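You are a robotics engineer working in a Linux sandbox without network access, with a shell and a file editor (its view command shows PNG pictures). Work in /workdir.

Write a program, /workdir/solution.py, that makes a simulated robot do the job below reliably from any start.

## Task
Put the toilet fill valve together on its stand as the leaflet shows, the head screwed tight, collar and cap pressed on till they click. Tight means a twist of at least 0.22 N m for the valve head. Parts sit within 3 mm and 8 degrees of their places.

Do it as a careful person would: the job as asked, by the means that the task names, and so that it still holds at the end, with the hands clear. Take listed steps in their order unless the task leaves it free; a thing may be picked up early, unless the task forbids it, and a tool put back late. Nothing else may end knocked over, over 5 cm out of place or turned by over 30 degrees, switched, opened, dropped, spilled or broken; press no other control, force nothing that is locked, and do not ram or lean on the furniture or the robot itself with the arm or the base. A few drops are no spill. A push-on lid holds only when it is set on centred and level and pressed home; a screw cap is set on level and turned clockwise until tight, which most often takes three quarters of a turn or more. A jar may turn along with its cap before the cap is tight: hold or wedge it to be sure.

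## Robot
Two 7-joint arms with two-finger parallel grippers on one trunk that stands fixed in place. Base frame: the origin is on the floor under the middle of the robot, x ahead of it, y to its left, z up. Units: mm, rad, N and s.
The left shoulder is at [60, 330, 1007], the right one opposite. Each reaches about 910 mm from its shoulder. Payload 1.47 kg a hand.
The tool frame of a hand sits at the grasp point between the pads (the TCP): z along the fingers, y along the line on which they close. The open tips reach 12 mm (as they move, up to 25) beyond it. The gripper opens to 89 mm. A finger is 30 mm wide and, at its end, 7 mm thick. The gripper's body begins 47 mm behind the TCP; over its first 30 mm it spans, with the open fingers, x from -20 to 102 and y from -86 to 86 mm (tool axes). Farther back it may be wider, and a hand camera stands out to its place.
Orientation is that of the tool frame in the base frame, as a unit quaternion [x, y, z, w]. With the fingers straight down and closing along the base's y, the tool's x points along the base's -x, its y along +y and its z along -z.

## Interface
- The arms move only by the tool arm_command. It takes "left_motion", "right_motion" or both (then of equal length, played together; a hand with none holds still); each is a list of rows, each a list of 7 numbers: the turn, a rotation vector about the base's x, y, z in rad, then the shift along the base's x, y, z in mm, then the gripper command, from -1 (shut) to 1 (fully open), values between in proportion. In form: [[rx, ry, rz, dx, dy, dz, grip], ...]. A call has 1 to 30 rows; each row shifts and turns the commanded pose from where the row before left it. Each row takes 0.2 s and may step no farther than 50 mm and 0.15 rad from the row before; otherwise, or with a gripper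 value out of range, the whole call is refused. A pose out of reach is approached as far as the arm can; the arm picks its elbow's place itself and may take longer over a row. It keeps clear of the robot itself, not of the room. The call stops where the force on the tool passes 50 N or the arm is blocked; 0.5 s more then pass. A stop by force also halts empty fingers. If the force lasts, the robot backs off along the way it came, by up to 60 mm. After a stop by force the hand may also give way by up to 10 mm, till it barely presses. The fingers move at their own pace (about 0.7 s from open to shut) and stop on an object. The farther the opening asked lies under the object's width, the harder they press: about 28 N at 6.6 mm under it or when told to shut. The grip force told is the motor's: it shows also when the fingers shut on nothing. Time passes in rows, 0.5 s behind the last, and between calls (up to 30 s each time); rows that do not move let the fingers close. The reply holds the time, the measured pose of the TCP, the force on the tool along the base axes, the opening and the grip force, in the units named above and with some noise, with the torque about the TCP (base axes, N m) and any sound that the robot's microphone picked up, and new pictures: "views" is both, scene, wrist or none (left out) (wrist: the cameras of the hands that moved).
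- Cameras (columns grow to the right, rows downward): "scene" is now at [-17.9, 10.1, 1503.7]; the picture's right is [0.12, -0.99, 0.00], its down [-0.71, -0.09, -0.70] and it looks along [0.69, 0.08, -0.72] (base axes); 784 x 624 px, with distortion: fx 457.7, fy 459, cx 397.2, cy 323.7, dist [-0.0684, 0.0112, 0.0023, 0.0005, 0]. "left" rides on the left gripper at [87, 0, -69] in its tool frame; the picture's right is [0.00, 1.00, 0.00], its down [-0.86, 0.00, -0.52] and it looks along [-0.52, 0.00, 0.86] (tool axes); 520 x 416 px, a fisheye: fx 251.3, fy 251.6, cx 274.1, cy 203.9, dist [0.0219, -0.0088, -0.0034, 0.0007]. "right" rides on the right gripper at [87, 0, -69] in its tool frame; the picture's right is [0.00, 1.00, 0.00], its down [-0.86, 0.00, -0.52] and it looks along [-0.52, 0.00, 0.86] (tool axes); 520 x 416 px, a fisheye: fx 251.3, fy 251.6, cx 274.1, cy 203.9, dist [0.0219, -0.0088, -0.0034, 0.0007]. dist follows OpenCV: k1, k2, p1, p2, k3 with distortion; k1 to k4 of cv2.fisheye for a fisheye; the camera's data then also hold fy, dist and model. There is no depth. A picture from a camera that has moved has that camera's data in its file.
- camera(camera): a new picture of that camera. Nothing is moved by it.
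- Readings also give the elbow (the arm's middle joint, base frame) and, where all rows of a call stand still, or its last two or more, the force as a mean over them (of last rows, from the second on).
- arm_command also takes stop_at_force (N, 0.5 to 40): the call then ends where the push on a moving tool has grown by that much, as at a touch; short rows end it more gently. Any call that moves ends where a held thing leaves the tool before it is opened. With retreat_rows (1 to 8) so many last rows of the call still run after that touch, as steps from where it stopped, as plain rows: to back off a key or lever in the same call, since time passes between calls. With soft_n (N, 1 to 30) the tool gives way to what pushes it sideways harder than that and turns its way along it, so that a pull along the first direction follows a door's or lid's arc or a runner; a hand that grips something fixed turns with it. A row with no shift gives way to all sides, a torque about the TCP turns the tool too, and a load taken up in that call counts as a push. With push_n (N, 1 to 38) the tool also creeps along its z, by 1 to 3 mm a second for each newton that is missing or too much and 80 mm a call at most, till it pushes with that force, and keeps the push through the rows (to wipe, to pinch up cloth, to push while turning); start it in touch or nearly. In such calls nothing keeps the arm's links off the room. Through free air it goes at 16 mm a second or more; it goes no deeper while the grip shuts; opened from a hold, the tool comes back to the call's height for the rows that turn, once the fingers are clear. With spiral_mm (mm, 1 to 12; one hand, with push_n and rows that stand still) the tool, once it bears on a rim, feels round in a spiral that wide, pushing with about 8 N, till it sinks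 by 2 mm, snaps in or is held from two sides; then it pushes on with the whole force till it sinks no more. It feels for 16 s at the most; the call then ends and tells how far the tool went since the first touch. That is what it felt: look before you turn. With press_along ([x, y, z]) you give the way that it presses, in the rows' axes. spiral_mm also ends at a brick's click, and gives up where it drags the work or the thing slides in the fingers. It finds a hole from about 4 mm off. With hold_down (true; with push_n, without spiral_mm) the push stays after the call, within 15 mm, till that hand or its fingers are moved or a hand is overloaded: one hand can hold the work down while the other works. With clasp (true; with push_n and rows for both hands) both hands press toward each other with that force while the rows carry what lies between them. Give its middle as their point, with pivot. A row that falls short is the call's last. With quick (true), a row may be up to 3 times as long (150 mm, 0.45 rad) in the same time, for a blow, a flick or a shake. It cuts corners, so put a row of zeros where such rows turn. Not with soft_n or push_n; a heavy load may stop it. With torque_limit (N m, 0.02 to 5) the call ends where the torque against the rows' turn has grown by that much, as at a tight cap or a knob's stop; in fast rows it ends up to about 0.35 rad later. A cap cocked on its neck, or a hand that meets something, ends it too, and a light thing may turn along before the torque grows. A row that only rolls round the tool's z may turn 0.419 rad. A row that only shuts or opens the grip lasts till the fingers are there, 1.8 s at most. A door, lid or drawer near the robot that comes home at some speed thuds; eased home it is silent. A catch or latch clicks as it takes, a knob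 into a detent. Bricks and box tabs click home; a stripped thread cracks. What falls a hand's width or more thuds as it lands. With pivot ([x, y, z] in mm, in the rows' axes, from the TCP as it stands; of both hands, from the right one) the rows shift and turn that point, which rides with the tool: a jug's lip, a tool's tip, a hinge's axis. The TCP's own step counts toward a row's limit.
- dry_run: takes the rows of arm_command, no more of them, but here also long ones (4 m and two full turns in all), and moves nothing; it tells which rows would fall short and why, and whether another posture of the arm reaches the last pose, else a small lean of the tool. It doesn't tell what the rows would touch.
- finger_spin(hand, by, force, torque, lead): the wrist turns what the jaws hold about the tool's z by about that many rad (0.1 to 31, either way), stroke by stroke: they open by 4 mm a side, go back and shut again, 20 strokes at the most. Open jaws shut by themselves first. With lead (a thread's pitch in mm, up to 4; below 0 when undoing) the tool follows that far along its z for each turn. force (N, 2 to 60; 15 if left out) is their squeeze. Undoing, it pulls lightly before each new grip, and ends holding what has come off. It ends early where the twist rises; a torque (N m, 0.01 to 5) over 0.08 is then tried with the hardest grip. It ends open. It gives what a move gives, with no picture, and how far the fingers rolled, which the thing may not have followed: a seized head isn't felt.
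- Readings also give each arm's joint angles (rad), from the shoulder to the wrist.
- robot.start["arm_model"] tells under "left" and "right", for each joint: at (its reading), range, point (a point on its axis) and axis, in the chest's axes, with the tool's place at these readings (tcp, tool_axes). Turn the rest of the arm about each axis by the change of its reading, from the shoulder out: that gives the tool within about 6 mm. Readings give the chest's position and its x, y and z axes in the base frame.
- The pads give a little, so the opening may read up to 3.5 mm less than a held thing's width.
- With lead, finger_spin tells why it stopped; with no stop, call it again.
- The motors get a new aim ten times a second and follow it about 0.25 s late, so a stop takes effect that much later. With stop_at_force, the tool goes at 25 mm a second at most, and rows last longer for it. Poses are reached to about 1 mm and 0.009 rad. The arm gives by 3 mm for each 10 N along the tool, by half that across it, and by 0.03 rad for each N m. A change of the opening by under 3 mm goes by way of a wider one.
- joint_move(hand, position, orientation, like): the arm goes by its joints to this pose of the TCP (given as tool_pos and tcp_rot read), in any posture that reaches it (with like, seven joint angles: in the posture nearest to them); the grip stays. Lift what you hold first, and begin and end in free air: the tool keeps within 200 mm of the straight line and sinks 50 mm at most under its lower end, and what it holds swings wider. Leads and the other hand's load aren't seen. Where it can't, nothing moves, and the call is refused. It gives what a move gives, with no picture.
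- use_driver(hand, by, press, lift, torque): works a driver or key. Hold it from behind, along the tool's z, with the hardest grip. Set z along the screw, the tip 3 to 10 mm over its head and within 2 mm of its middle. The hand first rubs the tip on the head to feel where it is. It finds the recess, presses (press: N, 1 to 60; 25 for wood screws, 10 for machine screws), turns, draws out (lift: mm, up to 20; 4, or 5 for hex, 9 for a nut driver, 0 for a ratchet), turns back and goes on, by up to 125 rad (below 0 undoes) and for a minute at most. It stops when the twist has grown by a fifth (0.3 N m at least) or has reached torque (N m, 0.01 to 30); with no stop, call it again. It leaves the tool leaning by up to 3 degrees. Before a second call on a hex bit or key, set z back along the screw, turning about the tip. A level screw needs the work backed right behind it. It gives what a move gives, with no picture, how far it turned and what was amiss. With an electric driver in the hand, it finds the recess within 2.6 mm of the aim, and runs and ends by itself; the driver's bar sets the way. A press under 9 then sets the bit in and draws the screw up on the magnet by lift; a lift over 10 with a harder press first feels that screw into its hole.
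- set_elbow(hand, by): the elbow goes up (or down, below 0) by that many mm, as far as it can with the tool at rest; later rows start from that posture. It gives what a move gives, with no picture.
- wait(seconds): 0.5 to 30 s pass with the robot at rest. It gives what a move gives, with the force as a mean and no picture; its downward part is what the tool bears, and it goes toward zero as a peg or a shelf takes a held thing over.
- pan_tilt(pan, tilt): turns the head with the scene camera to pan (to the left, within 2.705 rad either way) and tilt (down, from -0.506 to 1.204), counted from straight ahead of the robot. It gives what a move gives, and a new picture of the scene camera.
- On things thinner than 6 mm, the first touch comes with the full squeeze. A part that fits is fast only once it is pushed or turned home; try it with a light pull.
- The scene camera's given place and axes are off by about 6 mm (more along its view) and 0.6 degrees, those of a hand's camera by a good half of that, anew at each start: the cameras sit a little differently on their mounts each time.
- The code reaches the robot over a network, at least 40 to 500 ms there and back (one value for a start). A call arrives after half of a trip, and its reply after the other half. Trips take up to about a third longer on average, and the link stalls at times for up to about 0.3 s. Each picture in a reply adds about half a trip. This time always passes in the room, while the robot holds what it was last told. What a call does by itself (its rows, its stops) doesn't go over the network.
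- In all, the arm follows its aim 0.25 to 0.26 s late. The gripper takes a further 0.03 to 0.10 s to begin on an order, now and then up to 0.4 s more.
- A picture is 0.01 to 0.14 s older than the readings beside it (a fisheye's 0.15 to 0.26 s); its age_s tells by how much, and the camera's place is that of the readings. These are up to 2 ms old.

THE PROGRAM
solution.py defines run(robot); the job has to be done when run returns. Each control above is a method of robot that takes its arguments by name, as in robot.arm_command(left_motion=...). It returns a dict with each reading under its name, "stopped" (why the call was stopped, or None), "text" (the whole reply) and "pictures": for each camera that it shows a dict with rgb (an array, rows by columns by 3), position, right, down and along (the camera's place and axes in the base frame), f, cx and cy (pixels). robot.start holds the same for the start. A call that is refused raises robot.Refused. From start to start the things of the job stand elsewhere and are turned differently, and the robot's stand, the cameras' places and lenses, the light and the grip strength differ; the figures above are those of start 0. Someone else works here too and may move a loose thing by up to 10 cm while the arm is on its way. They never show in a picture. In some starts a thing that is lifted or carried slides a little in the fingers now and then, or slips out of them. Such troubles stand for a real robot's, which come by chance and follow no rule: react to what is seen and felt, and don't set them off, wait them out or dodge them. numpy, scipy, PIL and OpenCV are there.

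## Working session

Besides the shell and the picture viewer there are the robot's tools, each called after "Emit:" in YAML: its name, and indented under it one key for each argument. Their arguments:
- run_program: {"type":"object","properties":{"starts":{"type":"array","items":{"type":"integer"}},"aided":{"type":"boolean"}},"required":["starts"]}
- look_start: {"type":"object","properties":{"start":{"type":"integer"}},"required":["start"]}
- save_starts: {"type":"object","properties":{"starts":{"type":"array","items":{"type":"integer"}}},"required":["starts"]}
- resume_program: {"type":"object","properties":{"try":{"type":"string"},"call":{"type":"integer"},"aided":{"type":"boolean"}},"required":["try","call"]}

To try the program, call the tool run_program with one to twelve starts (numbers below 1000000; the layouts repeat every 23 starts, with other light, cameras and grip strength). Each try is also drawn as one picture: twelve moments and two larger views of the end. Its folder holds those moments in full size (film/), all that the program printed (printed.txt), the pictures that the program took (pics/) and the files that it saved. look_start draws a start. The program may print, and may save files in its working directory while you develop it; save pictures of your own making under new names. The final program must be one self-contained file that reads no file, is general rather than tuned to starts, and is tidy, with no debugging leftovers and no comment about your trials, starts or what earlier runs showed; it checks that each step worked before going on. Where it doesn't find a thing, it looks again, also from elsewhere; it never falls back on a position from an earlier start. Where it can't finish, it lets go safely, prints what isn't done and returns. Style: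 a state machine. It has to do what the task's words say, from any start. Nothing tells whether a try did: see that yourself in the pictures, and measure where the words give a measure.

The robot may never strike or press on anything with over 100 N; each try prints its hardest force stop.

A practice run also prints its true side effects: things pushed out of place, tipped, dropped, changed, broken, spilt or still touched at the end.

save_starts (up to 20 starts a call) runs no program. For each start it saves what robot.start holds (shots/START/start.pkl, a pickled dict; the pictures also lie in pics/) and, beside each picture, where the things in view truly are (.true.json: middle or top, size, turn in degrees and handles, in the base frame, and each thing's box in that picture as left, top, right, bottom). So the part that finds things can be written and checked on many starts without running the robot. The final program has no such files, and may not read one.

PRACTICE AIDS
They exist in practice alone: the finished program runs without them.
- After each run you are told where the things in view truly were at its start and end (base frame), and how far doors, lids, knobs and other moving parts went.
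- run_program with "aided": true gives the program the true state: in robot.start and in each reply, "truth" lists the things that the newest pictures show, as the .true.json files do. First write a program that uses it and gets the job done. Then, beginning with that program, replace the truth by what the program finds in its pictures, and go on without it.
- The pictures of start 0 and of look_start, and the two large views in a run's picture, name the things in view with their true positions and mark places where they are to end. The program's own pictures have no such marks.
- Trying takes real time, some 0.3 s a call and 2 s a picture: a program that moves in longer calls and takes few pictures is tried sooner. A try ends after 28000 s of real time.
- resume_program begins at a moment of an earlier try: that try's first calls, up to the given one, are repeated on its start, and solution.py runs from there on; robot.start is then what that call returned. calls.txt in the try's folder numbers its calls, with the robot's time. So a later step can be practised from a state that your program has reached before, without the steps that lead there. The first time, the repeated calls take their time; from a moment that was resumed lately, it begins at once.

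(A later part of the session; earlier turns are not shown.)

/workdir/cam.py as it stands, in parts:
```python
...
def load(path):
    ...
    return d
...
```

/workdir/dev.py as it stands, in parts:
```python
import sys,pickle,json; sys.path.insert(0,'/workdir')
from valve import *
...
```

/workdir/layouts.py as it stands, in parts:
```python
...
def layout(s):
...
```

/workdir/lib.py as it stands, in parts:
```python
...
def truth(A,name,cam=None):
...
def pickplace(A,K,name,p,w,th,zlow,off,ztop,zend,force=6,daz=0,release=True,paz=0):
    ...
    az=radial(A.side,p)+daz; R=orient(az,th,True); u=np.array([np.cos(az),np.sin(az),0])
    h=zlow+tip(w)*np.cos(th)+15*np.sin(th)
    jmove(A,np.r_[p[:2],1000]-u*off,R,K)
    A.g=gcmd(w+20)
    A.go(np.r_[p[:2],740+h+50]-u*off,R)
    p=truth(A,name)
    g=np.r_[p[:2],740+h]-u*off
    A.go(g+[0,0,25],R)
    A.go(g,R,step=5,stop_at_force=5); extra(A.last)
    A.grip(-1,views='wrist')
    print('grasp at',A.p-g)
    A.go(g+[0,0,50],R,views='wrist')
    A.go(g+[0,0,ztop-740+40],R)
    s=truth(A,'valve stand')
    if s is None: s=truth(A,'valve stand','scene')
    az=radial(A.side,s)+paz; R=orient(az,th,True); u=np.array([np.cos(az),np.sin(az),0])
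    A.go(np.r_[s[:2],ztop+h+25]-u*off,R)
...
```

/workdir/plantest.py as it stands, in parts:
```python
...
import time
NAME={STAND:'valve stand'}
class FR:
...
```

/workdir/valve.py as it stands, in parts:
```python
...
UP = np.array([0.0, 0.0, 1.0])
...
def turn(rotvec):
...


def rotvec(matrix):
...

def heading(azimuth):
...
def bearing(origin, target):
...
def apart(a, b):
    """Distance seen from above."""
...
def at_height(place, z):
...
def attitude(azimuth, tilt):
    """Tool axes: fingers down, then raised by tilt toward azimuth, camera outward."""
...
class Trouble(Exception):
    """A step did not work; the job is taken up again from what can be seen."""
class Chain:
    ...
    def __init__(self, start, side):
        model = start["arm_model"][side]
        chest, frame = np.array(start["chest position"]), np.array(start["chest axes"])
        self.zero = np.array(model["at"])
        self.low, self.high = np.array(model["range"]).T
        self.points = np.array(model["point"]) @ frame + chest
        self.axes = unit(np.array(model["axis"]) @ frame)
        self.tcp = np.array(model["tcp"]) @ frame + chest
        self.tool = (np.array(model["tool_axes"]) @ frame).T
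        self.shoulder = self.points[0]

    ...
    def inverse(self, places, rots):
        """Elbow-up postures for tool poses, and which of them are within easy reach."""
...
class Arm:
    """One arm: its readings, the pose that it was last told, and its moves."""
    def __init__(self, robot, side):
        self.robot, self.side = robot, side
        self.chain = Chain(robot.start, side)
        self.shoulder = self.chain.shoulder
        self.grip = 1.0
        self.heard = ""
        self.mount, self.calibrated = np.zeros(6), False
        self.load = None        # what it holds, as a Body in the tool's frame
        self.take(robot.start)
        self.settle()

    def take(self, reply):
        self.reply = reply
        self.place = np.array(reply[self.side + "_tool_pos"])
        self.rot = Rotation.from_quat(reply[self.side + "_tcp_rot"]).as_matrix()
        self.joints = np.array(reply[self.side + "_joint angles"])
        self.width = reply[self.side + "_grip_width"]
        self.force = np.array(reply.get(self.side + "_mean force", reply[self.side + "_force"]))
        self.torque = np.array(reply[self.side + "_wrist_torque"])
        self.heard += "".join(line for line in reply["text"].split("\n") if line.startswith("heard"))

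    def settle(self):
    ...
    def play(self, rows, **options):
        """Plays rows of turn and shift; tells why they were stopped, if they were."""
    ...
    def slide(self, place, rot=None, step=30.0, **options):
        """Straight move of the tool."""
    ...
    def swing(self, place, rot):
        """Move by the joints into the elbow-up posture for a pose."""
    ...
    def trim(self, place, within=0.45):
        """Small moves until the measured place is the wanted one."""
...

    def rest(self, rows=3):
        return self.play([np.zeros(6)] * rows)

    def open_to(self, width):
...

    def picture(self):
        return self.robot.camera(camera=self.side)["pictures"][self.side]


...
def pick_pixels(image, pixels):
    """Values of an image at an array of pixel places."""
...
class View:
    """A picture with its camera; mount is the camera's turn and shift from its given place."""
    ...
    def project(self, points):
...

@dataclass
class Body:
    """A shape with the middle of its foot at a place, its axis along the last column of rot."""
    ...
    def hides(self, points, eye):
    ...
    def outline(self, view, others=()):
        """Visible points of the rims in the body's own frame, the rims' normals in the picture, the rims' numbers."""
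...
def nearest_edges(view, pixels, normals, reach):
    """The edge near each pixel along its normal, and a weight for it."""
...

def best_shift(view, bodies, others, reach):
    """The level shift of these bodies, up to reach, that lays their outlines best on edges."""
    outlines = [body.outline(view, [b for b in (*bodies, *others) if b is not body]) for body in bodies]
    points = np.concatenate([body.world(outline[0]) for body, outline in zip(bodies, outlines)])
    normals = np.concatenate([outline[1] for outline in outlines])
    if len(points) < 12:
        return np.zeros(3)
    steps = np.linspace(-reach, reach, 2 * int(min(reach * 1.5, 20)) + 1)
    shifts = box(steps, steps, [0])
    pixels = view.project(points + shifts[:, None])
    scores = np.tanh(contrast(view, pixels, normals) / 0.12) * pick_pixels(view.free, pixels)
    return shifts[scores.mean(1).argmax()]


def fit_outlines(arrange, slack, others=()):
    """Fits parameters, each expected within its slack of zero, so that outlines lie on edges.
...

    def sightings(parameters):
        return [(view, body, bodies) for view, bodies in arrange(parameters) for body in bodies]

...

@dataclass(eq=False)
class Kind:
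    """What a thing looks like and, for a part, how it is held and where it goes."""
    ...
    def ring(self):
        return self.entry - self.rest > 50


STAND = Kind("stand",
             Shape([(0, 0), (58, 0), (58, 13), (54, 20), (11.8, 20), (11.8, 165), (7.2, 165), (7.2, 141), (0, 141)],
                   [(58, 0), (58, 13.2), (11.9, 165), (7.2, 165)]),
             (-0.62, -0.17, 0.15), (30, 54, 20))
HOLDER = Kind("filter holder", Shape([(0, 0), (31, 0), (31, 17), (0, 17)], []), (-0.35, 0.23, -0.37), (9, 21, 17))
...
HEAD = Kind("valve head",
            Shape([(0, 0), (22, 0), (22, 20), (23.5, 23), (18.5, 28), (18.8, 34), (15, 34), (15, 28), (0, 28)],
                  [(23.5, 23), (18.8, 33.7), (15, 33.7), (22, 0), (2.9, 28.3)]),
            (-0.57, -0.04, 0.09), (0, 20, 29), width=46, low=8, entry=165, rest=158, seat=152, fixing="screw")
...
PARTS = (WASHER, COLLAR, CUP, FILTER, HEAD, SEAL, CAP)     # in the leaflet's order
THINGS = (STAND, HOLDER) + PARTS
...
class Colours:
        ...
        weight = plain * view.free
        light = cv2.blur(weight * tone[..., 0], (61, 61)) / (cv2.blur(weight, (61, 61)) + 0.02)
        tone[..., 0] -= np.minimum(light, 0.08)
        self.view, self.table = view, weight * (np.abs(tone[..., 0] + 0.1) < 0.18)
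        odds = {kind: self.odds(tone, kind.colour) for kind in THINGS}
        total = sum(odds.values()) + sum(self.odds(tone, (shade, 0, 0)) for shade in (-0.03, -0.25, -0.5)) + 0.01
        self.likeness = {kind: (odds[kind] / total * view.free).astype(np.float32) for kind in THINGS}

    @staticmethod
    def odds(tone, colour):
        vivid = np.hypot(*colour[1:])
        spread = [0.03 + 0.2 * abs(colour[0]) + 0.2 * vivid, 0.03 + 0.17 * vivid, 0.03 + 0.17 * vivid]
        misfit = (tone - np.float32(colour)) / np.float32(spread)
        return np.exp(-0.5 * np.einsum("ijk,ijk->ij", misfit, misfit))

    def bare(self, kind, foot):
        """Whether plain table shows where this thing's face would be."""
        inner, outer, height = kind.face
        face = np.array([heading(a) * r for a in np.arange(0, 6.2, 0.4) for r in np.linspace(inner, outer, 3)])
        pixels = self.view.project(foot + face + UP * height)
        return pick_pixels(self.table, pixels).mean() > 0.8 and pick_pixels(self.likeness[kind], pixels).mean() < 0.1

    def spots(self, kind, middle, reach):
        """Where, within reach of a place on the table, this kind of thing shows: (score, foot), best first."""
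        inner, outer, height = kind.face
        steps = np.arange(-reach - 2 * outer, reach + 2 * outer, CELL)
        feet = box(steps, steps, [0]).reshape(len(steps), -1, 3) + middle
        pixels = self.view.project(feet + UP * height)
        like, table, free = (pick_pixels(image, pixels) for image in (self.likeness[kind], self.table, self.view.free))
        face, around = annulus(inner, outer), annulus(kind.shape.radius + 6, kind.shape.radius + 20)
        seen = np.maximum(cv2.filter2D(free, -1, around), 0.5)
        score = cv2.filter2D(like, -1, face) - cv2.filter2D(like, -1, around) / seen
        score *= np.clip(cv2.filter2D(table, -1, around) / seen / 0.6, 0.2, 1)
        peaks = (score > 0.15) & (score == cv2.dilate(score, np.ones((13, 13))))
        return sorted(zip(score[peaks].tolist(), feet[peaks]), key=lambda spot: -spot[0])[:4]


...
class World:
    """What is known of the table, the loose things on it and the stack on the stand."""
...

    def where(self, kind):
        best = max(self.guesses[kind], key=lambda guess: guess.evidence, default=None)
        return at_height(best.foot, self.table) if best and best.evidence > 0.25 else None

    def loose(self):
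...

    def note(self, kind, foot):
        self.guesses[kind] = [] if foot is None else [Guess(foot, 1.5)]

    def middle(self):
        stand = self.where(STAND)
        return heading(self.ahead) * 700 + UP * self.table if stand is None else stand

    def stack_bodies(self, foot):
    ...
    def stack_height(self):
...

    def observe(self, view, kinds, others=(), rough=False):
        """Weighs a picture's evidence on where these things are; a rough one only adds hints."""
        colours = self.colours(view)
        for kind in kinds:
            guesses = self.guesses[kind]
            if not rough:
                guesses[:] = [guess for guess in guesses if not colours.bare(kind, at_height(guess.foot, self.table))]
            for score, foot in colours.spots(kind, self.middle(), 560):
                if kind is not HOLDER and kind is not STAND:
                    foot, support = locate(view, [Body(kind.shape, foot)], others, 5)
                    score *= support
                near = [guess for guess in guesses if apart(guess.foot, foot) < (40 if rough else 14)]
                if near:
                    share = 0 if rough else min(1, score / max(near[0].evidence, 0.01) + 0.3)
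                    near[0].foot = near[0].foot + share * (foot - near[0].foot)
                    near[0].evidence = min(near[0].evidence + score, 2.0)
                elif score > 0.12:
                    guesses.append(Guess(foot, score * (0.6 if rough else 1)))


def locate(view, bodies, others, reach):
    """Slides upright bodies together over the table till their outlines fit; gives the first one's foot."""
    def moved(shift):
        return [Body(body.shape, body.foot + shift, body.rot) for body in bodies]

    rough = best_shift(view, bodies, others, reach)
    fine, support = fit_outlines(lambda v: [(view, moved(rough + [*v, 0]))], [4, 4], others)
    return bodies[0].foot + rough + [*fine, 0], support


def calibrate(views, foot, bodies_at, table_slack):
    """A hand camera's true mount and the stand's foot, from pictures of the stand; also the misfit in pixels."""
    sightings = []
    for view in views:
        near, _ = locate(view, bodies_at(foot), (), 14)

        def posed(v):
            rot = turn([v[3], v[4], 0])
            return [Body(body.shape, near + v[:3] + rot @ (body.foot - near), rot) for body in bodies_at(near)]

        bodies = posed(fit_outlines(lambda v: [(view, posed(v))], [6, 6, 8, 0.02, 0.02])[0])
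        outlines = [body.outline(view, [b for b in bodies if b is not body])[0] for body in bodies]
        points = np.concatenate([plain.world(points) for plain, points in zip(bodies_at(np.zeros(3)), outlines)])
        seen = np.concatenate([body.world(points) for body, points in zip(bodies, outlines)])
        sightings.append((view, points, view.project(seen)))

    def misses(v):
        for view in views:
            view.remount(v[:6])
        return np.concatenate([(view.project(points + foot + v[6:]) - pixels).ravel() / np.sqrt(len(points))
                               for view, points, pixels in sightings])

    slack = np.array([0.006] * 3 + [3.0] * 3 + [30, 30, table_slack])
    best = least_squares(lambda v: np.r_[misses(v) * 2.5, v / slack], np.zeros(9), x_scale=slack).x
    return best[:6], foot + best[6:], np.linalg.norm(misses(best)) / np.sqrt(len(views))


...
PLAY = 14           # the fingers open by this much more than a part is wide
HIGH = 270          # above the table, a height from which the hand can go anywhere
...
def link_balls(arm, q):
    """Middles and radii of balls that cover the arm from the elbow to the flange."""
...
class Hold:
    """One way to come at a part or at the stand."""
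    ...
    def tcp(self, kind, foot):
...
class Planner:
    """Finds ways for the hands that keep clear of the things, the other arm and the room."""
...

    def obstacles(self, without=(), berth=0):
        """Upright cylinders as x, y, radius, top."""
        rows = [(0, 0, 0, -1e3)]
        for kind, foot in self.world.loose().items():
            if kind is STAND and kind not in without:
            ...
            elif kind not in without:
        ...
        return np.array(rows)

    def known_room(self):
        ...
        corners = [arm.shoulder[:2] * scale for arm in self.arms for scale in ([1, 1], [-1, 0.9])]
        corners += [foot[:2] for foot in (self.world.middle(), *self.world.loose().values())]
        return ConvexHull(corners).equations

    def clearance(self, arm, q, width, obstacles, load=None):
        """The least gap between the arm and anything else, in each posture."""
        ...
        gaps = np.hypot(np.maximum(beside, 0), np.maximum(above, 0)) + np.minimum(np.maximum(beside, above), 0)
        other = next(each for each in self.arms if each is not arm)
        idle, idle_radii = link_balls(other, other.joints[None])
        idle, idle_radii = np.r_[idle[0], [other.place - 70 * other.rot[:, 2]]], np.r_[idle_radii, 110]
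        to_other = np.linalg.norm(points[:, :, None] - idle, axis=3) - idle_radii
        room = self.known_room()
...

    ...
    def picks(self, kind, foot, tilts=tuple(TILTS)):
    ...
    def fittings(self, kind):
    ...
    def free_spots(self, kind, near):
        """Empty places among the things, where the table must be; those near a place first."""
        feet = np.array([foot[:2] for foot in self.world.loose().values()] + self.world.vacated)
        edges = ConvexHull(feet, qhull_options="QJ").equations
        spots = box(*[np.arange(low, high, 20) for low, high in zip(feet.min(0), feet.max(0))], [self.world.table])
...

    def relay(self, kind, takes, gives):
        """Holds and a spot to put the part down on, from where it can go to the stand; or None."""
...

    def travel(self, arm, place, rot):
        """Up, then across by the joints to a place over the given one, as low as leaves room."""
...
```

```bash
cd /workdir; python - <<'EOF'
import re
p='src/b_arm.py'; s=open(p).read()
s=s.replace('''        self.load = None        # what it holds, as a Body in the tool's frame
        self.take(robot.start)
        self.settle()
''','''        self.load = None        # what it holds, as a Body in the tool's frame
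        self.take(robot.start)
        self.settle()
        self.idle, self.parked = self.joints, False     # its posture while the other arm works
''')
s=s.replace('''    def rest(self, rows=3):
        return self.play([np.zeros(6)] * rows)
''','''    def rest(self, rows=3, **options):
        return self.play([np.zeros(6)] * rows, **options)
''')
s=s.replace('''    def picture(self):
        return self.robot.camera(camera=self.side)["pictures"][self.side]
''','''    def look(self):
        self.rest(1, views="wrist")
        return View(self.reply["pictures"][self.side], self.mount, self)

    def carry(self, body):
        self.load = Body(body.shape, (body.foot - self.place) @ self.rot, self.rot.T @ body.rot)

    def carried(self):
        return Body(self.load.shape, self.place + self.rot @ self.load.foot, self.rot @ self.load.rot)
''')
open(p,'w').write(s)

p='src/e_world.py'; s=open(p).read()
a=s.index('    def observe('); b=s.index('def locate(')
s=s[:a]+'''    def observe(self, view, kinds, held=(), rough=False):
        """Weighs a picture's evidence on where these things are, and tells which of them it shows.

        A rough picture only adds hints.
        """
        colours, shown = self.colours(view), []
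        for kind in kinds:
            guesses, sightings = self.guesses[kind], self.sightings(colours, kind, held)
            seen_again = []
            for score, foot in sightings:
                near = [guess for guess in guesses if apart(guess.foot, foot) < (40 if rough else 14)]
                if not near:
                    near = [Guess(foot, 0.0)]
                    guesses += near
                elif not rough and score > min(0.35, near[0].evidence / 2):
                    near[0].foot = foot
                near[0].evidence = min(near[0].evidence + score * (0.6 if rough else 1), 2.0)
                seen_again.append(near[0])
            if rough:
                continue
            best = max([score for score, _ in sightings], default=0)
            for guess in guesses:
                if guess not in seen_again:
                    table, free = colours.shares(kind, at_height(guess.foot, self.table))
                    if table > 0.8:
                        guess.evidence = 0
                    elif free > 0.8 and best > 0.4:
                        guess.evidence = min(guess.evidence, best / 2)
            guesses[:] = [guess for guess in guesses if guess.evidence > 0]
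            if self.best(kind) in seen_again:
                shown.append(kind)
        return shown

    def sightings(self, colours, kind, held):
        """Places with a thing's colour, scored by how well its outline fits there."""
        found = []
        for score, foot in colours.spots(kind, self.middle(), 560):
            if kind is STAND:
                foot, support = locate(colours.view, self.stack_bodies(foot), held, 12)
                score *= np.sqrt(support)
            elif kind is not HOLDER:
                foot, support = locate(colours.view, [Body(kind.shape, foot)], held, 5)
                score *= support
            if score > 0.12:
                found.append((score, foot))
        return found

    def height_on_stand(self, view, kind):
        """How high a part sits on the stand, if it shows there; the stand's place is refined as well."""
        colours, foot = self.colours(view), self.where(STAND)

        def bodies(shift, height):
            stack = {**self.stack, kind: height}
            return [Body(each.shape, foot + shift + UP * z) for each, z in {STAND: 0, **stack}.items()]

        shift = best_shift(view, bodies(0, kind.seat)[:-1], bodies(0, kind.seat)[-1:], 5)
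        scores = {}
        for height in np.arange(kind.seat, kind.entry + 3, 2.0):
            *below, part = bodies(shift, height)
            scores[height] = colours.shown(kind, part, below) * edge_score(view, part, below)
        height = max(scores, key=scores.get)
        values, _ = fit_outlines(lambda v: [(view, bodies(shift + [*v[:2], 0], height + v[2]))], [3, 3, 3])
        if scores[height] < 0.12:
            return None
        self.note(STAND, foot + shift + [*values[:2], 0])
        return height + values[2]


'''+s[b:]
s=s.replace('''@dataclass
class Guess:''','''@dataclass(eq=False)
class Guess:''')
s=s.replace('''    def where(self, kind):
        best = max(self.guesses[kind], key=lambda guess: guess.evidence, default=None)
        return at_height(best.foot, self.table) if best and best.evidence > 0.25 else None
''','''    def best(self, kind):
        return max(self.guesses[kind], key=lambda guess: guess.evidence, default=None)

    def where(self, kind):
        best = self.best(kind)
        return at_height(best.foot, self.table) if best and best.evidence > 0.25 else None
''')
s=s.replace('''    def note(self, kind, foot):''','''    def spread(self):
        """Places on the table where things stand or stood."""
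        return np.array([self.middle(), *self.loose().values(), *self.vacated])

    def note(self, kind, foot):''')
s=s.replace('''def calibrate(''','''def fit_held(view, body, hinge):
    """Where a held part is in the picture: it may have shifted, and pivoted about the line between the pads."""
    def posed(v):
        rot = turn(hinge * v[3])
        middle = body.world(UP * body.shape.height / 2)
        return Body(body.shape, middle + v[:3] + rot @ (body.foot - middle), rot @ body.rot)

    rough = np.r_[best_shift(view, [body], (), 3), 0]
    fine, support = fit_outlines(lambda v: [(view, [posed(rough + v)])], [1.5, 1.5, 0.5, 0.004])
    return posed(rough + fine), support


def calibrate(''')
open(p,'w').write(s)

p='src/d_things.py'; s=open(p).read()
a=s.index('    def bare('); b=s.index('    def spots(')
s=s[:a]+'''    def shares(self, kind, foot):
        """How much plain table shows where this thing's face would be, and how much of that is in view."""
        pixels = self.view.project(foot + kind.face_points)
        table = pick_pixels(self.table, pixels) * (1 - pick_pixels(self.likeness[kind], pixels))
        return table.mean(), pick_pixels(self.view.free, pixels).mean()

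    def shown(self, kind, body, others):
        """How much the visible part of a body's face has the colour of its kind."""
        points = body.world(kind.face_points)
        pixels = self.view.project(points)
        seen = pick_pixels(self.view.free, pixels) > 0.99
        for other in others:
            seen &= ~other.hides(points, self.view.place)
        return np.sum(pick_pixels(self.likeness[kind], pixels) * seen) / max(seen.sum(), 10)

'''+s[b:]
s=s.replace('''        return self.entry - self.rest > 50
''','''        return self.entry - self.rest > 50

    @property
    def face_points(self):
        inner, outer, height = self.face
        return np.array([heading(a) * r + UP * height for a in np.arange(0, 6.2, 0.4) for r in np.linspace(inner, outer, 3)])
''')
open(p,'w').write(s)

p='src/c_view.py'; s=open(p).read()
s=s.replace('''def best_shift(''','''def edge_score(view, body, others=()):
    """How well a body's outline lies on edges, from 0 to 1."""
    points, normals, _ = body.outline(view, others)
    if len(points) < 12:
        return 0.0
    return float(nearest_edges(view, view.project(body.world(points)), normals, 1.5)[1].mean())


def best_shift(''')
open(p,'w').write(s)

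p='src/f_plan.py'; s=open(p).read()
s=s.replace('''        corners += [foot[:2] for foot in (self.world.middle(), *self.world.loose().values())]
        return ConvexHull(corners).equations''','''        return ConvexHull(np.r_[corners, self.world.spread()[:, :2]]).equations''')
s=s.replace('''        other = next(each for each in self.arms if each is not arm)
        idle, idle_radii = link_balls(other, other.joints[None])
        idle, idle_radii = np.r_[idle[0], [other.place - 70 * other.rot[:, 2]]], np.r_[idle_radii, 110]
''','''        other = self.other(arm)
        idle, idle_radii = link_balls(other, other.idle[None])
        idle, idle_radii = np.r_[idle[0], idle[0, :1] - 100 * UP], np.r_[idle_radii, 110]
''')
s=s.replace('''    def obstacles(self''','''    def other(self, arm):
        return next(each for each in self.arms if each is not arm)

    def obstacles(self''')
s=s.replace('''        feet = np.array([foot[:2] for foot in self.world.loose().values()] + self.world.vacated)
''','''        feet = self.world.spread()[:, :2]
''')
s=s.replace('''    @staticmethod
    def pair(takes, gives):
        """The cheapest two holds with the same arm and tilt, or None."""
        pairs = [(takes[key], gives[key]) for key in takes if key in gives]
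        return min(pairs, key=lambda pair: pair[0].cost + pair[1].cost, default=None)
''','''    @staticmethod
    def pair(takes, gives):
        """The cheapest two holds with the same arm and tilt, or None."""
        pairs = [(takes[key], gives[key]) for key in takes if key in gives]
        return min(pairs, key=lambda pair: pair[0].cost + pair[1].cost + 0.5 * pair[0].arm.parked, default=None)
''')
a=s.index('    def travel(')
s=s[:a]+'''    def outermost(self, arm):
        """The place among the things that lies farthest out on this arm's side."""
        return max(self.world.spread(), key=lambda foot: bearing(arm.shoulder, foot) * arm.shoulder[1])

    def parking(self, arm):
        azimuth = bearing(arm.shoulder, self.outermost(arm))
        return at_height(arm.shoulder + heading(azimuth) * 420, self.world.table + 410), attitude(azimuth, 0)

    def lookout(self, arm, target):
        """A pose from which the hand camera sees the table round a place."""
        azimuth, reach = bearing(arm.shoulder, target), np.clip(apart(arm.shoulder, target) - 120, 460, 620)
        return at_height(arm.shoulder + heading(azimuth) * reach, self.world.table + HIGH), attitude(azimuth, 0.8)

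    def stand_views(self, arm):
        """Poses within reach from which the hand camera sees the stand from different sides."""
        top = self.world.where(STAND) + UP * self.world.stack_height()
        radial = bearing(arm.shoulder, top)
        poses = [(top - heading(radial + swerve) * back + UP * up, attitude(radial + swerve, tilt))
                 for swerve, tilt, back, up in ((0, 0.4, 120, 70), (0.8, 0.4, 100, 70), (-0.8, 0.4, 100, 70),
                                                (-0.45, 1.0, 60, 55), (0.45, 1.0, 60, 55), (0, 1.1, 40, 45))]
        q, easy = arm.chain.inverse(*zip(*poses))
        good = easy & (self.clearance(arm, q, arm.width, self.obstacles()) > 18)
        return [pose for pose, usable in zip(poses, good) if usable]

    def stroke(self):
        """The hold on the valve head that leaves the widest turn to both sides, and that turn."""
        foot = self.world.where(STAND) + UP * HEAD.rest
        obstacles, swerves, options = self.obstacles([STAND]), np.arange(-15, 16) * 0.1, []
        for arm, tilt in product(self.arms, (0.0, 0.15, 0.3, 0.45, 0.6, 0.75)):
            hold = Hold(arm, tilt, bearing(arm.shoulder, foot), 0)
            places = [hold.tcp(HEAD, foot)] * len(swerves)
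            q, easy = arm.chain.inverse(places, [turn(UP * swerve) @ hold.rot for swerve in swerves])
            good = easy & (q[:, 3] > 0.75) & (q[:, 5] > 0.3) & (self.clearance(arm, q, HEAD.width + PLAY, obstacles) > 10)
            reach = np.abs(swerves[~good]).min(initial=1.6) - 0.1
            if arm.calibrated and reach > 0.15:
                options.append((reach - tilt - 0.1 * arm.parked, hold, reach))
        if not options:
            raise Trouble("the valve head is out of reach for turning")
        return max(options, key=lambda option: option[0])[1:]

    def way(self, arm, place, rot):
        """The lowest start and end, over the tool and over a place, between which the arm can swing."""
        obstacles = self.obstacles(berth=90)
        for level in self.world.table + np.arange(90, HIGH + 100, 30):
            start, end = (at_height(point, max(point[2], level)) for point in (arm.aim, place))
            q, easy = arm.chain.inverse([start, end], [arm.aim_rot, rot])
            path = np.linspace(q[0] if level > arm.aim[2] else arm.joints, q[1], 16)
            if easy[1] and self.clearance(arm, path, arm.width, obstacles, arm.load)[1:].min() > 18:
                return start, end
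        raise Trouble(f"no free way for the {arm.side} arm")
'''
open(p,'w').write(s)
EOF
cat > src/g_job.py <<'EOF'


# ---------------------------------------------------------------- the job

BACK = 45       # how far short of the stand the hand stops to look at it


def require(condition, trouble):
    if not condition:
        raise Trouble(trouble)


class Job:
    """The state machine: each state does one step, checks it, and returns the state that follows."""

    def __init__(self, robot):
        self.robot = robot
        self.arms = [Arm(robot, side) for side in ("left", "right")]
        self.world = World(robot.start["head pan, tilt"][0])
        self.planner = Planner(self.world, self.arms)
        self.arm = self.arms[0]         # the arm at work
        self.todo = list(PARTS)
        self.take = self.give = None    # the holds that take the part up and put it down
        self.spot = None                # where it is put down on its way, if it can't go straight to the stand
        self.clicked = False
        self.turned = 0.0

    @property
    def part(self):
        return self.todo[0]

    # ------------------------------------------------------------ moves

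    def free_move(self, stopped):
        require(not stopped, f"the {self.arm.side} arm was stopped: {stopped}")

    def travel(self, arm, place, rot):
        """Up, across by the joints, and carefully down to a pose."""
        start, end = self.planner.way(arm, place, rot)
        arm.parked = False
        if start[2] > arm.aim[2] + 1:
            self.free_move(arm.slide(start, step=15))
        self.free_move(arm.swing(end, rot))
        if end[2] > place[2] + 1:
            self.free_move(arm.slide(place, step=5, stop_at_force=6))

    def park(self, arm):
        if not arm.parked:
            self.travel(arm, *self.planner.parking(arm))
            arm.idle, arm.parked = arm.joints, True

    def go(self, arm, place, rot):
        self.park(self.planner.other(arm))
        self.arm = arm
        self.travel(arm, place, rot)

    def unplaced(self):
        return [kind for kind in THINGS if kind not in self.world.stack]

    # ------------------------------------------------------------ finding things

    def begin(self):
        self.world.observe(View(self.robot.start["pictures"]["scene"]), THINGS, rough=True)
        for arm in self.arms:
            self.free_move(arm.swing(*self.planner.parking(arm)))
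            arm.idle, arm.parked = arm.joints, True
        return self.search

    def search(self):
        """Looks over the table with the head's camera, then with each hand's from two places."""
        for arm in self.arms:
            self.park(arm)
        self.world.observe(View(self.robot.camera(camera="scene")["pictures"]["scene"]), self.unplaced(), rough=True)
        for arm in self.arms:
            arm.open_to(89)
            for target in (self.planner.outermost(arm), self.world.middle()):
                self.go(arm, *self.planner.lookout(arm, target))
                self.world.observe(arm.look(), self.unplaced())
            if self.world.where(STAND) is not None and not arm.calibrated:
                self.calibrate_hand(arm)
        require(self.world.where(STAND) is not None, "the stand is not to be seen")
        require(self.world.where(self.part) is not None, f"the {self.part.name} is not to be seen")
        return self.choose

    def calibrate_hand(self, arm):
        """Finds how a hand's camera sits on its mount, and the table's height, from views of the stand."""
        poses, views = self.planner.stand_views(arm), []
        if len(poses) < 3:
            return
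        for pose in poses:
            self.go(arm, *pose)
            views.append(arm.look())
        table_known = any(each.calibrated for each in self.arms)
        mount, foot, misfit = calibrate(views, self.world.where(STAND), self.world.stack_bodies, 1 if table_known else 20)
        require(misfit < 1, "the views of the stand disagree")
        arm.mount, arm.calibrated, self.world.table = mount, True, foot[2]
        self.world.note(STAND, foot)

    # ------------------------------------------------------------ taking a part up

    def plan(self):
        foot = self.world.where(self.part)
        takes, gives = self.planner.picks(self.part, foot), self.planner.fittings(self.part)
        direct = self.planner.pair(takes, gives)
        way = (*direct, None) if direct else self.planner.relay(self.part, takes, gives)
        require(way, f"the {self.part.name} is out of reach")
        self.take, self.give, self.spot = way

    def choose(self):
        if not self.todo:
            return self.finish
        if self.world.where(self.part) is None or self.world.where(STAND) is None:
            return self.search
        self.plan()
        return self.approach

    def approach(self):
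        """Goes over the part and looks whether it and its neighbours are still where they were."""
        before, arm = self.take, self.take.arm
        over = at_height(before.tcp(self.part, self.world.where(self.part)), self.world.table + 200)
        self.go(arm, over, before.rot)
        arm.open_to(89)
        if self.part not in self.world.observe(arm.look(), self.unplaced()):
            self.world.doubt(self.part)
            return self.choose
        if self.world.where(STAND) is None:
            return self.search
        self.plan()
        same = self.take.arm is arm and self.take.tilt == before.tilt and abs(self.take.azimuth - before.azimuth) < 0.06
        if same and apart(over, self.take.tcp(self.part, self.world.where(self.part))) < 25:
            return self.grasp
        return self.approach

    def grasp(self):
        part, arm = self.part, self.arm
        foot = self.world.where(part)
        self.free_move(arm.slide(at_height(self.take.tcp(part, foot), arm.aim[2]), self.take.rot))
        arm.open_to(part.width + PLAY)
        self.free_move(arm.slide(self.take.tcp(part, foot) + UP * 38, step=5, stop_at_force=5))
        if part not in self.world.observe(arm.look(), [part]) or apart(foot, self.world.where(part)) > 8:
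            return self.choose
        foot = self.world.where(part)
        self.close_on(self.take, foot)
        self.world.vacated.append(foot)
        self.world.note(part, None)
        self.free_move(arm.slide(arm.aim + UP * 50, step=10))
        self.check_grip()
        return self.offer if self.spot is None else self.set_down

    def close_on(self, hold, foot):
        """Lowers the open fingers round the part, which stands upright with its foot at a place, and shuts them."""
        arm, place = self.arm, hold.tcp(self.part, foot)
        self.free_move(arm.slide(at_height(place, arm.aim[2])))
        if arm.slide(place + UP, step=4, stop_at_force=4):
            require(arm.place[2] < place[2] + 3, f"a finger met something beside the {self.part.name}")
            place = at_height(place, arm.place[2] + 1)
        arm.trim(place, 0.9)
        arm.open_to(0)
        across = arm.rot[:, 1]
        arm.carry(Body(self.part.shape, foot - across * ((foot - arm.place) @ across)))
        self.check_grip()

    def check_grip(self):
        require(abs(self.arm.width - self.part.width) < 4, f"the {self.part.name} is not in the fingers as it should be")

    def let_go(self):
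        """Takes the weight off, opens the fingers and lifts them clear."""
        arm = self.arm
        arm.settle()
        arm.open_to(self.part.width + PLAY)
        arm.load = None

    def set_down(self):
        """Puts the part on a free spot of the table, to be taken up anew."""
        arm, part = self.arm, self.part
        place = self.give.tcp(part, self.spot)
        self.go(arm, place + UP * 30, self.give.rot)
        self.check_grip()
        arm.slide(place - UP * 6, step=3, stop_at_force=4)
        foot = arm.carried().foot
        self.let_go()
        self.free_move(arm.slide(arm.aim + UP * 60, step=10))
        self.world.note(part, foot)
        return self.choose

    # ------------------------------------------------------------ putting it on the stand

    def viewpoint(self):
        """Where the hand looks at the stand: short of it, the part's foot above the stack."""
        foot = self.world.where(STAND) + UP * (self.part.entry + 25)
        return self.give.tcp(self.part, foot) - heading(self.give.azimuth) * BACK

    def offer(self):
        """Brings the part before the stand and measures both in one picture."""
        arm, world = self.arm, self.world
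        stand = world.where(STAND)
        self.go(arm, self.viewpoint(), self.give.rot)
        view = arm.look()
        self.check_grip()
        body, support = fit_held(view, arm.carried(), arm.rot[:, 1])
        require(support > 0.4, f"the {self.part.name} has moved in the fingers")
        arm.carry(body)
        foot, support = locate(view, world.stack_bodies(stand), [body], 8)
        if support > 0.45:
            world.note(STAND, foot)
            return self.insert
        require(STAND in world.observe(view, [STAND], [body]), "the stand is not where it was")
        self.give = self.planner.fittings(self.part).get((arm, self.give.tilt))
        require(self.give, "the stand has been moved out of reach")
        return self.offer

    def tcp_for(self, height):
        """The place of the tool that has the held part on the stand's axis, its foot at a height."""
        return self.world.where(STAND) + UP * height - self.arm.rot @ self.arm.load.foot

    def foot_height(self):
        return self.arm.carried().foot[2] - self.world.table

    def insert(self):
        """Feels the part onto the stack and lowers it till it rests."""
        arm, part = self.arm, self.part
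        self.free_move(arm.slide(at_height(self.tcp_for(0), arm.aim[2]), step=15))
        inside = max(part.entry - 10, part.rest + 1.5)
        for offset in [np.zeros(3)] + [heading(self.give.azimuth + a * np.pi / 2) * 1.3 for a in (0, 2, 1, 3)]:
            over = self.tcp_for(part.entry + 4) + offset
            self.free_move(arm.slide(arm.aim + over - arm.place, step=5, stop_at_force=5))
            arm.trim(over)
            stopped = arm.slide(arm.aim - UP * (self.foot_height() - inside), step=1, stop_at_force=3)
            self.check_grip()
            if not stopped or self.foot_height() < part.entry - 4:
                break
            arm.slide(arm.aim + UP * 4)
        else:
            raise Trouble(f"the {part.name} does not go on")
        if part.ring:
            arm.slide(arm.aim - UP * (self.foot_height() - part.rest - 6), step=5, stop_at_force=8)
        arm.slide(arm.aim - UP * (self.foot_height() - part.rest + 7), step=1.5, stop_at_force=4)
        require(self.foot_height() < part.rest + 3, f"the {part.name} sticks")
        return self.press if part.fixing == "click" else self.release

    def press(self):
        """Presses the held part home till it clicks."""
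        arm = self.arm
        for force in (10, 20, 28):
            if "snap" not in arm.heard:
                arm.slide(arm.aim - UP * force, step=1.5, stop_at_force=force)
        self.clicked = "snap" in arm.heard
        return self.release

    def release(self):
        arm = self.arm
        self.let_go()
        arm.heard = ""
        self.world.stack[self.part] = self.part.rest
        self.free_move(arm.slide(at_height(arm.aim, self.viewpoint()[2] + self.part.shape.height), step=10))
        self.free_move(arm.slide(arm.aim - heading(self.give.azimuth) * 80))
        return self.inspect

    def inspect(self):
        """Looks whether the part sits where it belongs."""
        part = self.part
        height = self.world.height_on_stand(self.arm.look(), part)
        require(height is not None, f"the {part.name} is not on the stand")
        self.world.stack[part] = height
        if part.fixing == "screw":
            require(height < part.rest + 3, f"the {part.name} sits too high")
            return self.grip_head
        require(abs(height - part.seat) < 3.5, f"the {part.name} is not home")
        require(self.clicked or not part.fixing, f"the {part.name} has not clicked")
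        return self.next_part

    def next_part(self):
        part = self.todo.pop(0)
        self.world.stack[part], self.clicked = part.seat, False
        return self.choose

    # ------------------------------------------------------------ screwing the head on

    def grip_head(self):
        """Brings the open fingers over the head, turned as far back as they go."""
        hold, self.sweep = self.planner.stroke()
        self.give = Hold(hold.arm, hold.tilt, hold.azimuth + self.sweep, 0)
        foot = self.world.where(STAND) + UP * self.world.stack[HEAD]
        self.go(hold.arm, hold.tcp(HEAD, foot) + UP * 45, hold.rot)
        self.arm.open_to(HEAD.width + PLAY)
        self.free_move(self.arm.slide(self.arm.aim, self.give.rot))
        return self.screw

    def screw(self):
        """One clockwise stroke, bearing down so that the stand does not turn along."""
        arm, world = self.arm, self.world
        height = world.height_on_stand(arm.look(), HEAD)
        require(height is not None, "the valve head is not where it was")
        world.stack[HEAD] = height
        self.close_on(self.give, world.where(STAND) + UP * height)
        level = arm.aim[2]
        arm.slide(arm.aim - UP * 8, step=4)
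        count = int(np.ceil(2 * self.sweep / 0.08))
        stopped = arm.play([np.r_[-UP * 2 * self.sweep / count, 0, 0, 0]] * count, torque_limit=0.3)
        self.turned += (rotvec(self.give.rot @ arm.rot.T)[2] + 0.1) % (2 * np.pi) - 0.1
        tight = bool(stopped) and self.tighten()
        arm.slide(at_height(arm.aim, level))
        self.let_go()
        if tight:
            self.free_move(arm.slide(arm.aim + UP * 45, step=10))
            return self.next_part
        require(self.turned < 40, "the valve head does not get tight")
        self.free_move(arm.slide(arm.aim, self.give.rot))
        return self.screw

    def tighten(self):
        """Bears down harder and twists slowly; tells whether the head then withstands the twist."""
        arm = self.arm
        for _ in range(6):
            if arm.force[2] < 10:
                arm.slide(arm.aim - UP * 3)
                arm.rest()
        for _ in range(8):
            arm.play([np.r_[-UP * 0.02, 0, 0, 0], np.zeros(6)])
            twists = [arm.torque[2]]
            for _ in range(2):
                arm.rest(1)
                twists.append(arm.torque[2])
            if np.mean(twists) > 0.33:
                return True
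        return False

    # ------------------------------------------------------------ the end

    def finish(self):
        for arm in self.arms:
            self.park(arm)
        print("The fill valve is put together.")
        return None


def run(robot):
    state = Job(robot).begin
    while state:
        state = state()
EOF
python - <<'EOF'
p='/workdir/src/e_world.py'; s=open(p).read()
s=s.replace('''    def middle(self):''','''    def doubt(self, kind):
        """Drops the best guess at where a thing is."""
        self.guesses[kind] = [guess for guess in self.guesses[kind] if guess is not self.best(kind)]

    def middle(self):''')
open(p,'w').write(s)
EOF
cat > devrun.py <<'EOF'
"""development wrapper: logs, saves views and job states; not part of the final program"""
import sys,pickle,io,time,zlib,os,traceback
sys.path.insert(0,'/workdir')
import valve
from valve import *
np.set_printoptions(precision=2,suppress=True,linewidth=220)
KINDS={k.name:k for k in THINGS}; SHAPES={k.name:k.shape for k in THINGS}
TN={'stand':'valve stand'}
class Spy:
    def __init__(s,robot):
        s.r=robot; s.start=robot.start; s.Refused=robot.Refused; s.n=0; s.truth={}; s.fresh={}; s.t=0; s.verbose=True
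        s.see(robot.start)
    def see(s,rep):
        if rep.get('truth') is not None and rep.get('pictures'):
            s.fresh={t['name']:t for t in rep['truth']}
            for n,t in s.fresh.items():
                o=s.truth.get(n)
                if o and np.linalg.norm(np.subtract(o['centre'],t['centre'])[:2])>4 and t['centre'][2]<790 or o and n=='valve stand' and apart(o['centre'],t['centre'])>4: print('      [truth] moved',n,o['centre'],'->',t['centre'],'tilt',t['tilt'])
            s.truth.update(s.fresh)
    def __getattr__(s,name):
        f=getattr(s.r,name)
        def g(**kw):
            s.n+=1
            try: rep=f(**kw)
            except s.Refused as e: print('   REFUSED',name,e); raise
            s.t=rep.get('time',s.t); s.see(rep)
            side=kw.get('hand') or ('left' if 'left_motion' in kw else 'right' if 'right_motion' in kw else None)
            heard=[l for l in rep['text'].split('\n') if l.startswith('heard')]
            if side and side+'_tool_pos' in rep and (s.verbose or rep['stopped'] or heard):
                rows=np.array(kw.get(side+'_motion',[[0]*7]))
                opt={k:v for k,v in kw.items() if k in('stop_at_force','torque_limit','views')}
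                print(f"    #{s.n} {s.t:.0f} {side[0]} {name[:1]} d={rows[:,3:6].sum(0).round(1)} r={rows[:,2].sum():.2f} p={rep[side+'_tool_pos']} F={rep.get(side+'_mean force',rep[side+'_force'])} Tz={rep[side+'_wrist_torque'][2]} w={rep[side+'_grip_width']}",*opt.values(),*heard,('STOP '+rep['stopped'][:70]) if rep['stopped'] else '', rep[side+'_joint angles'] if name[0]=='j' else '')
            return rep
        return g
class P(pickle.Pickler):
    def persistent_id(s,o):
        if isinstance(o,Kind): return ('k',o.name)
        if isinstance(o,Shape): return ('s',[n for n,x in SHAPES.items() if x is o][0])
        if isinstance(o,Spy): return ('r',)
        if isinstance(o,dict) and 'pictures' in o: return ('d',{k:v for k,v in o.items() if k not in('pictures','truth','arm_model')})
class U(pickle.Unpickler):
    spy=None
    def persistent_load(s,i): return KINDS[i[1]] if i[0]=='k' else SHAPES[i[1]] if i[0]=='s' else i[1] if i[0]=='d' else s.spy
def dumps(o): b=io.BytesIO(); P(b).dump(o); return b.getvalue()
def loads(b,spy=None): u=U(io.BytesIO(b)); u.spy=spy; return u.load()
def err(spy,kind,foot,rot=None):
    t=spy.fresh.get(TN.get(kind.name,kind.name))
    if t is None or foot is None: return ''
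    c=foot+(np.eye(3) if rot is None else rot)[:,2]*kind.shape.height/2
    return f"err={(c-t['centre']).round(1)} tilt={t['tilt']}"
def instrument(spy,job,log):
    look=Arm.look
    def look2(arm):
        v=look(arm); pic=dict(arm.reply['pictures'][arm.side]); pic['rgb']=cv2.imencode('.png',pic['rgb'])[1]
        log['views'].append(dict(n=spy.n,state=log['now'],pic=pic,side=arm.side,job=dumps(job),truth=spy.fresh)); return v
    Arm.look=look2
    obs=World.observe
    def obs2(w,view,kinds,*a,**k):
        r=obs(w,view,kinds,*a,**k)
        def d(kk):
            b=w.best(kk); t=spy.truth.get(TN.get(kk.name,kk.name))
            if b is None: return f"{kk.name.split()[-1]}:-"
            return f"{kk.name.split()[-1]}{'*' if kk in r else ''}:{b.evidence:.1f}/"+(f"{apart(b.foot,t['centre']):.0f}" if t else f"{b.foot[0]:.0f},{b.foot[1]:.0f}")
        print('   observe',' '.join(d(kk) for kk in kinds)); return r
    World.observe=obs2
    def wrap(owner,name,fmt):
        if not hasattr(owner,name): return
        f=getattr(owner,name)
        def g(*a,**k):
            r=f(*a,**k); print('  ',name,fmt(r,*a)); return r
        setattr(owner,name,g)
    wrap(valve,'calibrate',lambda r,*a:f"{len(a[0])} views mount={(r[0]*[57.3,57.3,57.3,1,1,1]).round(2)} foot={r[1]} misfit={r[2]:.2f} "+err(spy,STAND,r[1]))
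    wrap(valve,'fit_held',lambda r,v,b,*a:f"shift={r[0].foot-b.foot} lean={np.degrees(np.arccos(min(1,r[0].rot[2,2]))):.1f} support={r[1]:.2f} "+err(spy,job.part,r[0].foot,r[0].rot))
    wrap(World,'height_on_stand',lambda r,w,v,k,*a:f"{k.name} {r} stand "+err(spy,STAND,w.where(STAND))+f" true={spy.fresh.get(k.name)}")
    wrap(Job,'plan',lambda r,j:f"{j.part.name} {j.take.arm.side} tilt={j.take.tilt} az={j.take.azimuth:.2f}->{j.give.azimuth:.2f} cost={j.take.cost:.1f}+{j.give.cost:.1f} spot={j.spot}")
    wrap(Planner,'stroke',lambda r,p:f"{r[0].arm.side} tilt={r[0].tilt} sweep={r[1]:.1f}")
    loc=valve.locate
    def loc2(view,bodies,others,reach):
        r=loc(view,bodies,others,reach)
        if sys._getframe(1).f_code.co_name not in('sightings',): print(f"   locate shift={r[0]-bodies[0].foot} support={r[1]:.2f}",err(spy,STAND,r[0]))
        return r
    valve.locate=loc2
def drive(robot,resume=None,verbose=True,until=None,state=None):
    import importlib
    spy=Spy(robot); spy.verbose=verbose; log=dict(views=[],states={},now='')
    if resume:
        old=pickle.load(open(f'/workdir/runs/{resume[0]}/log.pkl','rb')); name,blob=old['states'][resume[1]]
        job=loads(blob,spy); spy.n=resume[1]; st=getattr(job,state or name)
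    else: job=Job(spy); st=job.begin
    instrument(spy,job,log); t0=time.time()
    try:
        while st:
            log['now']=st.__name__; log['states'][spy.n]=log['states'].get(spy.n) or (st.__name__,dumps(job))
            print(f"== {st.__name__} [{job.todo[0].name if job.todo else ''}] call {spy.n} t={spy.t:.0f} real={time.time()-t0:.0f} cpu={time.process_time():.0f}")
            if until and until(job,st.__name__): break
            st=job.step(st) if hasattr(job,'step') else st()
    except Exception: traceback.print_exc(file=sys.stdout)
    finally: pickle.dump(log,open('log.pkl','wb'))
EOF
cat > solution.py <<'EOF'
import sys; sys.path.insert(0,'/workdir')
import devrun
def run(robot): devrun.drive(robot)
EOF
sh build.sh; python - <<'EOF'
import sys; sys.path.insert(0,'/workdir')
from dev import *
import time
for s in range(23):
    st=pickle.load(open(f'shots/{s}/start.pkl','rb')); T=layouts.layout(s)
    W=World(st['head pan, tilt'][0]); t=time.time()
    W.observe(View(st['pictures']['scene']),THINGS,rough=True)
    out=''
    for k in THINGS:
        b=W.best(k); tr=T['valve stand' if k is STAND else k.name]['centre']
        out+=f" {k.name.split()[-1]}:"+('   -   ' if b is None else f"{b.evidence:.2f}/{apart(b.foot,tr):<3.0f}")
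    print(f'{s:2}',out,round(time.time()-t,1))
EOF
```

```text
 0  stand:0.44/2   holder:0.55/4   washer:0.46/3   collar:0.19/242 cup:0.19/41  filter:0.56/2   head:0.24/19  seal:0.58/3   cap:0.50/1   1.6
 1  stand:0.40/5   holder:0.54/2   washer:0.40/5   collar:0.13/276 cup:   -    filter:0.51/3   head:0.38/4   seal:0.47/5   cap:0.54/3   1.6
 2  stand:0.43/8   holder:0.55/3   washer:0.18/160 collar:0.24/299 cup:0.66/5   filter:0.54/6   head:0.40/5   seal:0.59/5   cap:0.47/10  1.5
 3  stand:0.45/19  holder:0.55/15  washer:0.39/21  collar:0.50/15  cup:0.49/22  filter:0.54/20  head:0.41/16  seal:0.58/15  cap:0.48/22  1.7
 4  stand:0.37/6   holder:0.56/4   washer:0.34/6   collar:0.14/317 cup:0.56/6   filter:0.51/8   head:0.36/5   seal:0.50/5   cap:0.48/4   1.7
 5  stand:0.37/7   holder:0.54/7   washer:0.39/5   collar:0.49/6   cup:0.31/6   filter:0.53/7   head:0.25/16  seal:0.57/7   cap:0.53/7   1.7
 6  stand:0.37/5   holder:0.54/4   washer:0.30/5   collar:0.40/3   cup:0.41/36  filter:0.55/3   head:0.42/5   seal:0.58/3   cap:   -    1.6
 7  stand:0.40/7   holder:0.55/7   washer:0.45/6   collar:0.17/629 cup:0.18/39  filter:0.53/8   head:0.12/402 seal:0.58/6   cap:0.48/9   1.7
 8  stand:0.30/14  holder:0.55/12  washer:0.16/11  collar:0.14/242 cup:0.41/13  filter:0.55/11  head:0.38/14  seal:0.58/12  cap:0.47/13  1.7
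 9  stand:0.37/16  holder:0.56/18  washer:0.41/16  collar:0.46/17  cup:0.35/16  filter:0.52/17  head:0.41/16  seal:0.55/18  cap:0.50/17  1.6
10  stand:0.29/11  holder:0.55/9   washer:0.34/8   collar:0.37/8   cup:0.16/9   filter:0.55/9   head:0.39/9   seal:0.57/9   cap:0.49/9   1.7
11  stand:0.39/19  holder:0.56/18  washer:0.25/22  collar:0.22/206 cup:0.43/21  filter:0.51/17  head:0.40/17  seal:0.39/22  cap:   -    1.7
12  stand:0.37/20  holder:0.56/25  washer:0.16/164 collar:0.51/21  cup:0.39/48  filter:0.50/28  head:0.39/19  seal:0.56/21  cap:0.12/52  1.7
13  stand:0.37/15  holder:0.55/15  washer:0.22/18  collar:0.49/15  cup:0.09/24  filter:0.54/14  head:0.32/15  seal:0.54/15  cap:0.49/14  1.6
14  stand:0.37/20  holder:0.55/19  washer:0.35/20  collar:0.36/22  cup:0.55/20  filter:0.54/22  head:0.12/569 seal:0.58/21  cap:   -    1.6
15  stand:0.35/10  holder:0.55/11  washer:0.19/696 collar:0.08/809 cup:0.11/39  filter:0.54/11  head:0.39/11  seal:0.19/10  cap:   -    1.5
16  stand:0.36/7   holder:0.55/6   washer:0.39/7   collar:0.14/193 cup:0.54/7   filter:0.53/6   head:0.40/6   seal:0.21/8   cap:   -    1.7
17  stand:0.42/14  holder:0.55/12  washer:0.40/13  collar:0.45/10  cup:0.32/26  filter:0.54/11  head:0.35/14  seal:0.57/12  cap:   -    1.7
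18  stand:0.36/5   holder:0.56/4   washer:0.38/4   collar:0.43/3   cup:0.61/6   filter:0.51/5   head:0.39/6   seal:0.53/4   cap:0.55/3   1.7
19  stand:0.40/18  holder:0.55/16  washer:0.25/15  collar:0.15/296 cup:0.62/12  filter:   -    head:0.35/19  seal:0.57/12  cap:   -    1.7
20  stand:0.41/6   holder:0.55/2   washer:0.37/8   collar:0.41/9   cup:0.20/31  filter:0.40/3   head:0.11/257 seal:0.54/6   cap:0.18/16  1.7
21  stand:0.41/16  holder:0.54/12  washer:0.35/16  collar:0.39/11  cup:0.67/26  filter:0.53/17  head:0.38/15  seal:0.56/16  cap:0.45/15  1.7
22  stand:0.29/31  holder:0.55/11  washer:0.36/3   collar:0.38/3   cup:0.22/8   filter:0.54/8   head:0.40/10  seal:0.58/11  cap:0.47/10  1.7
```

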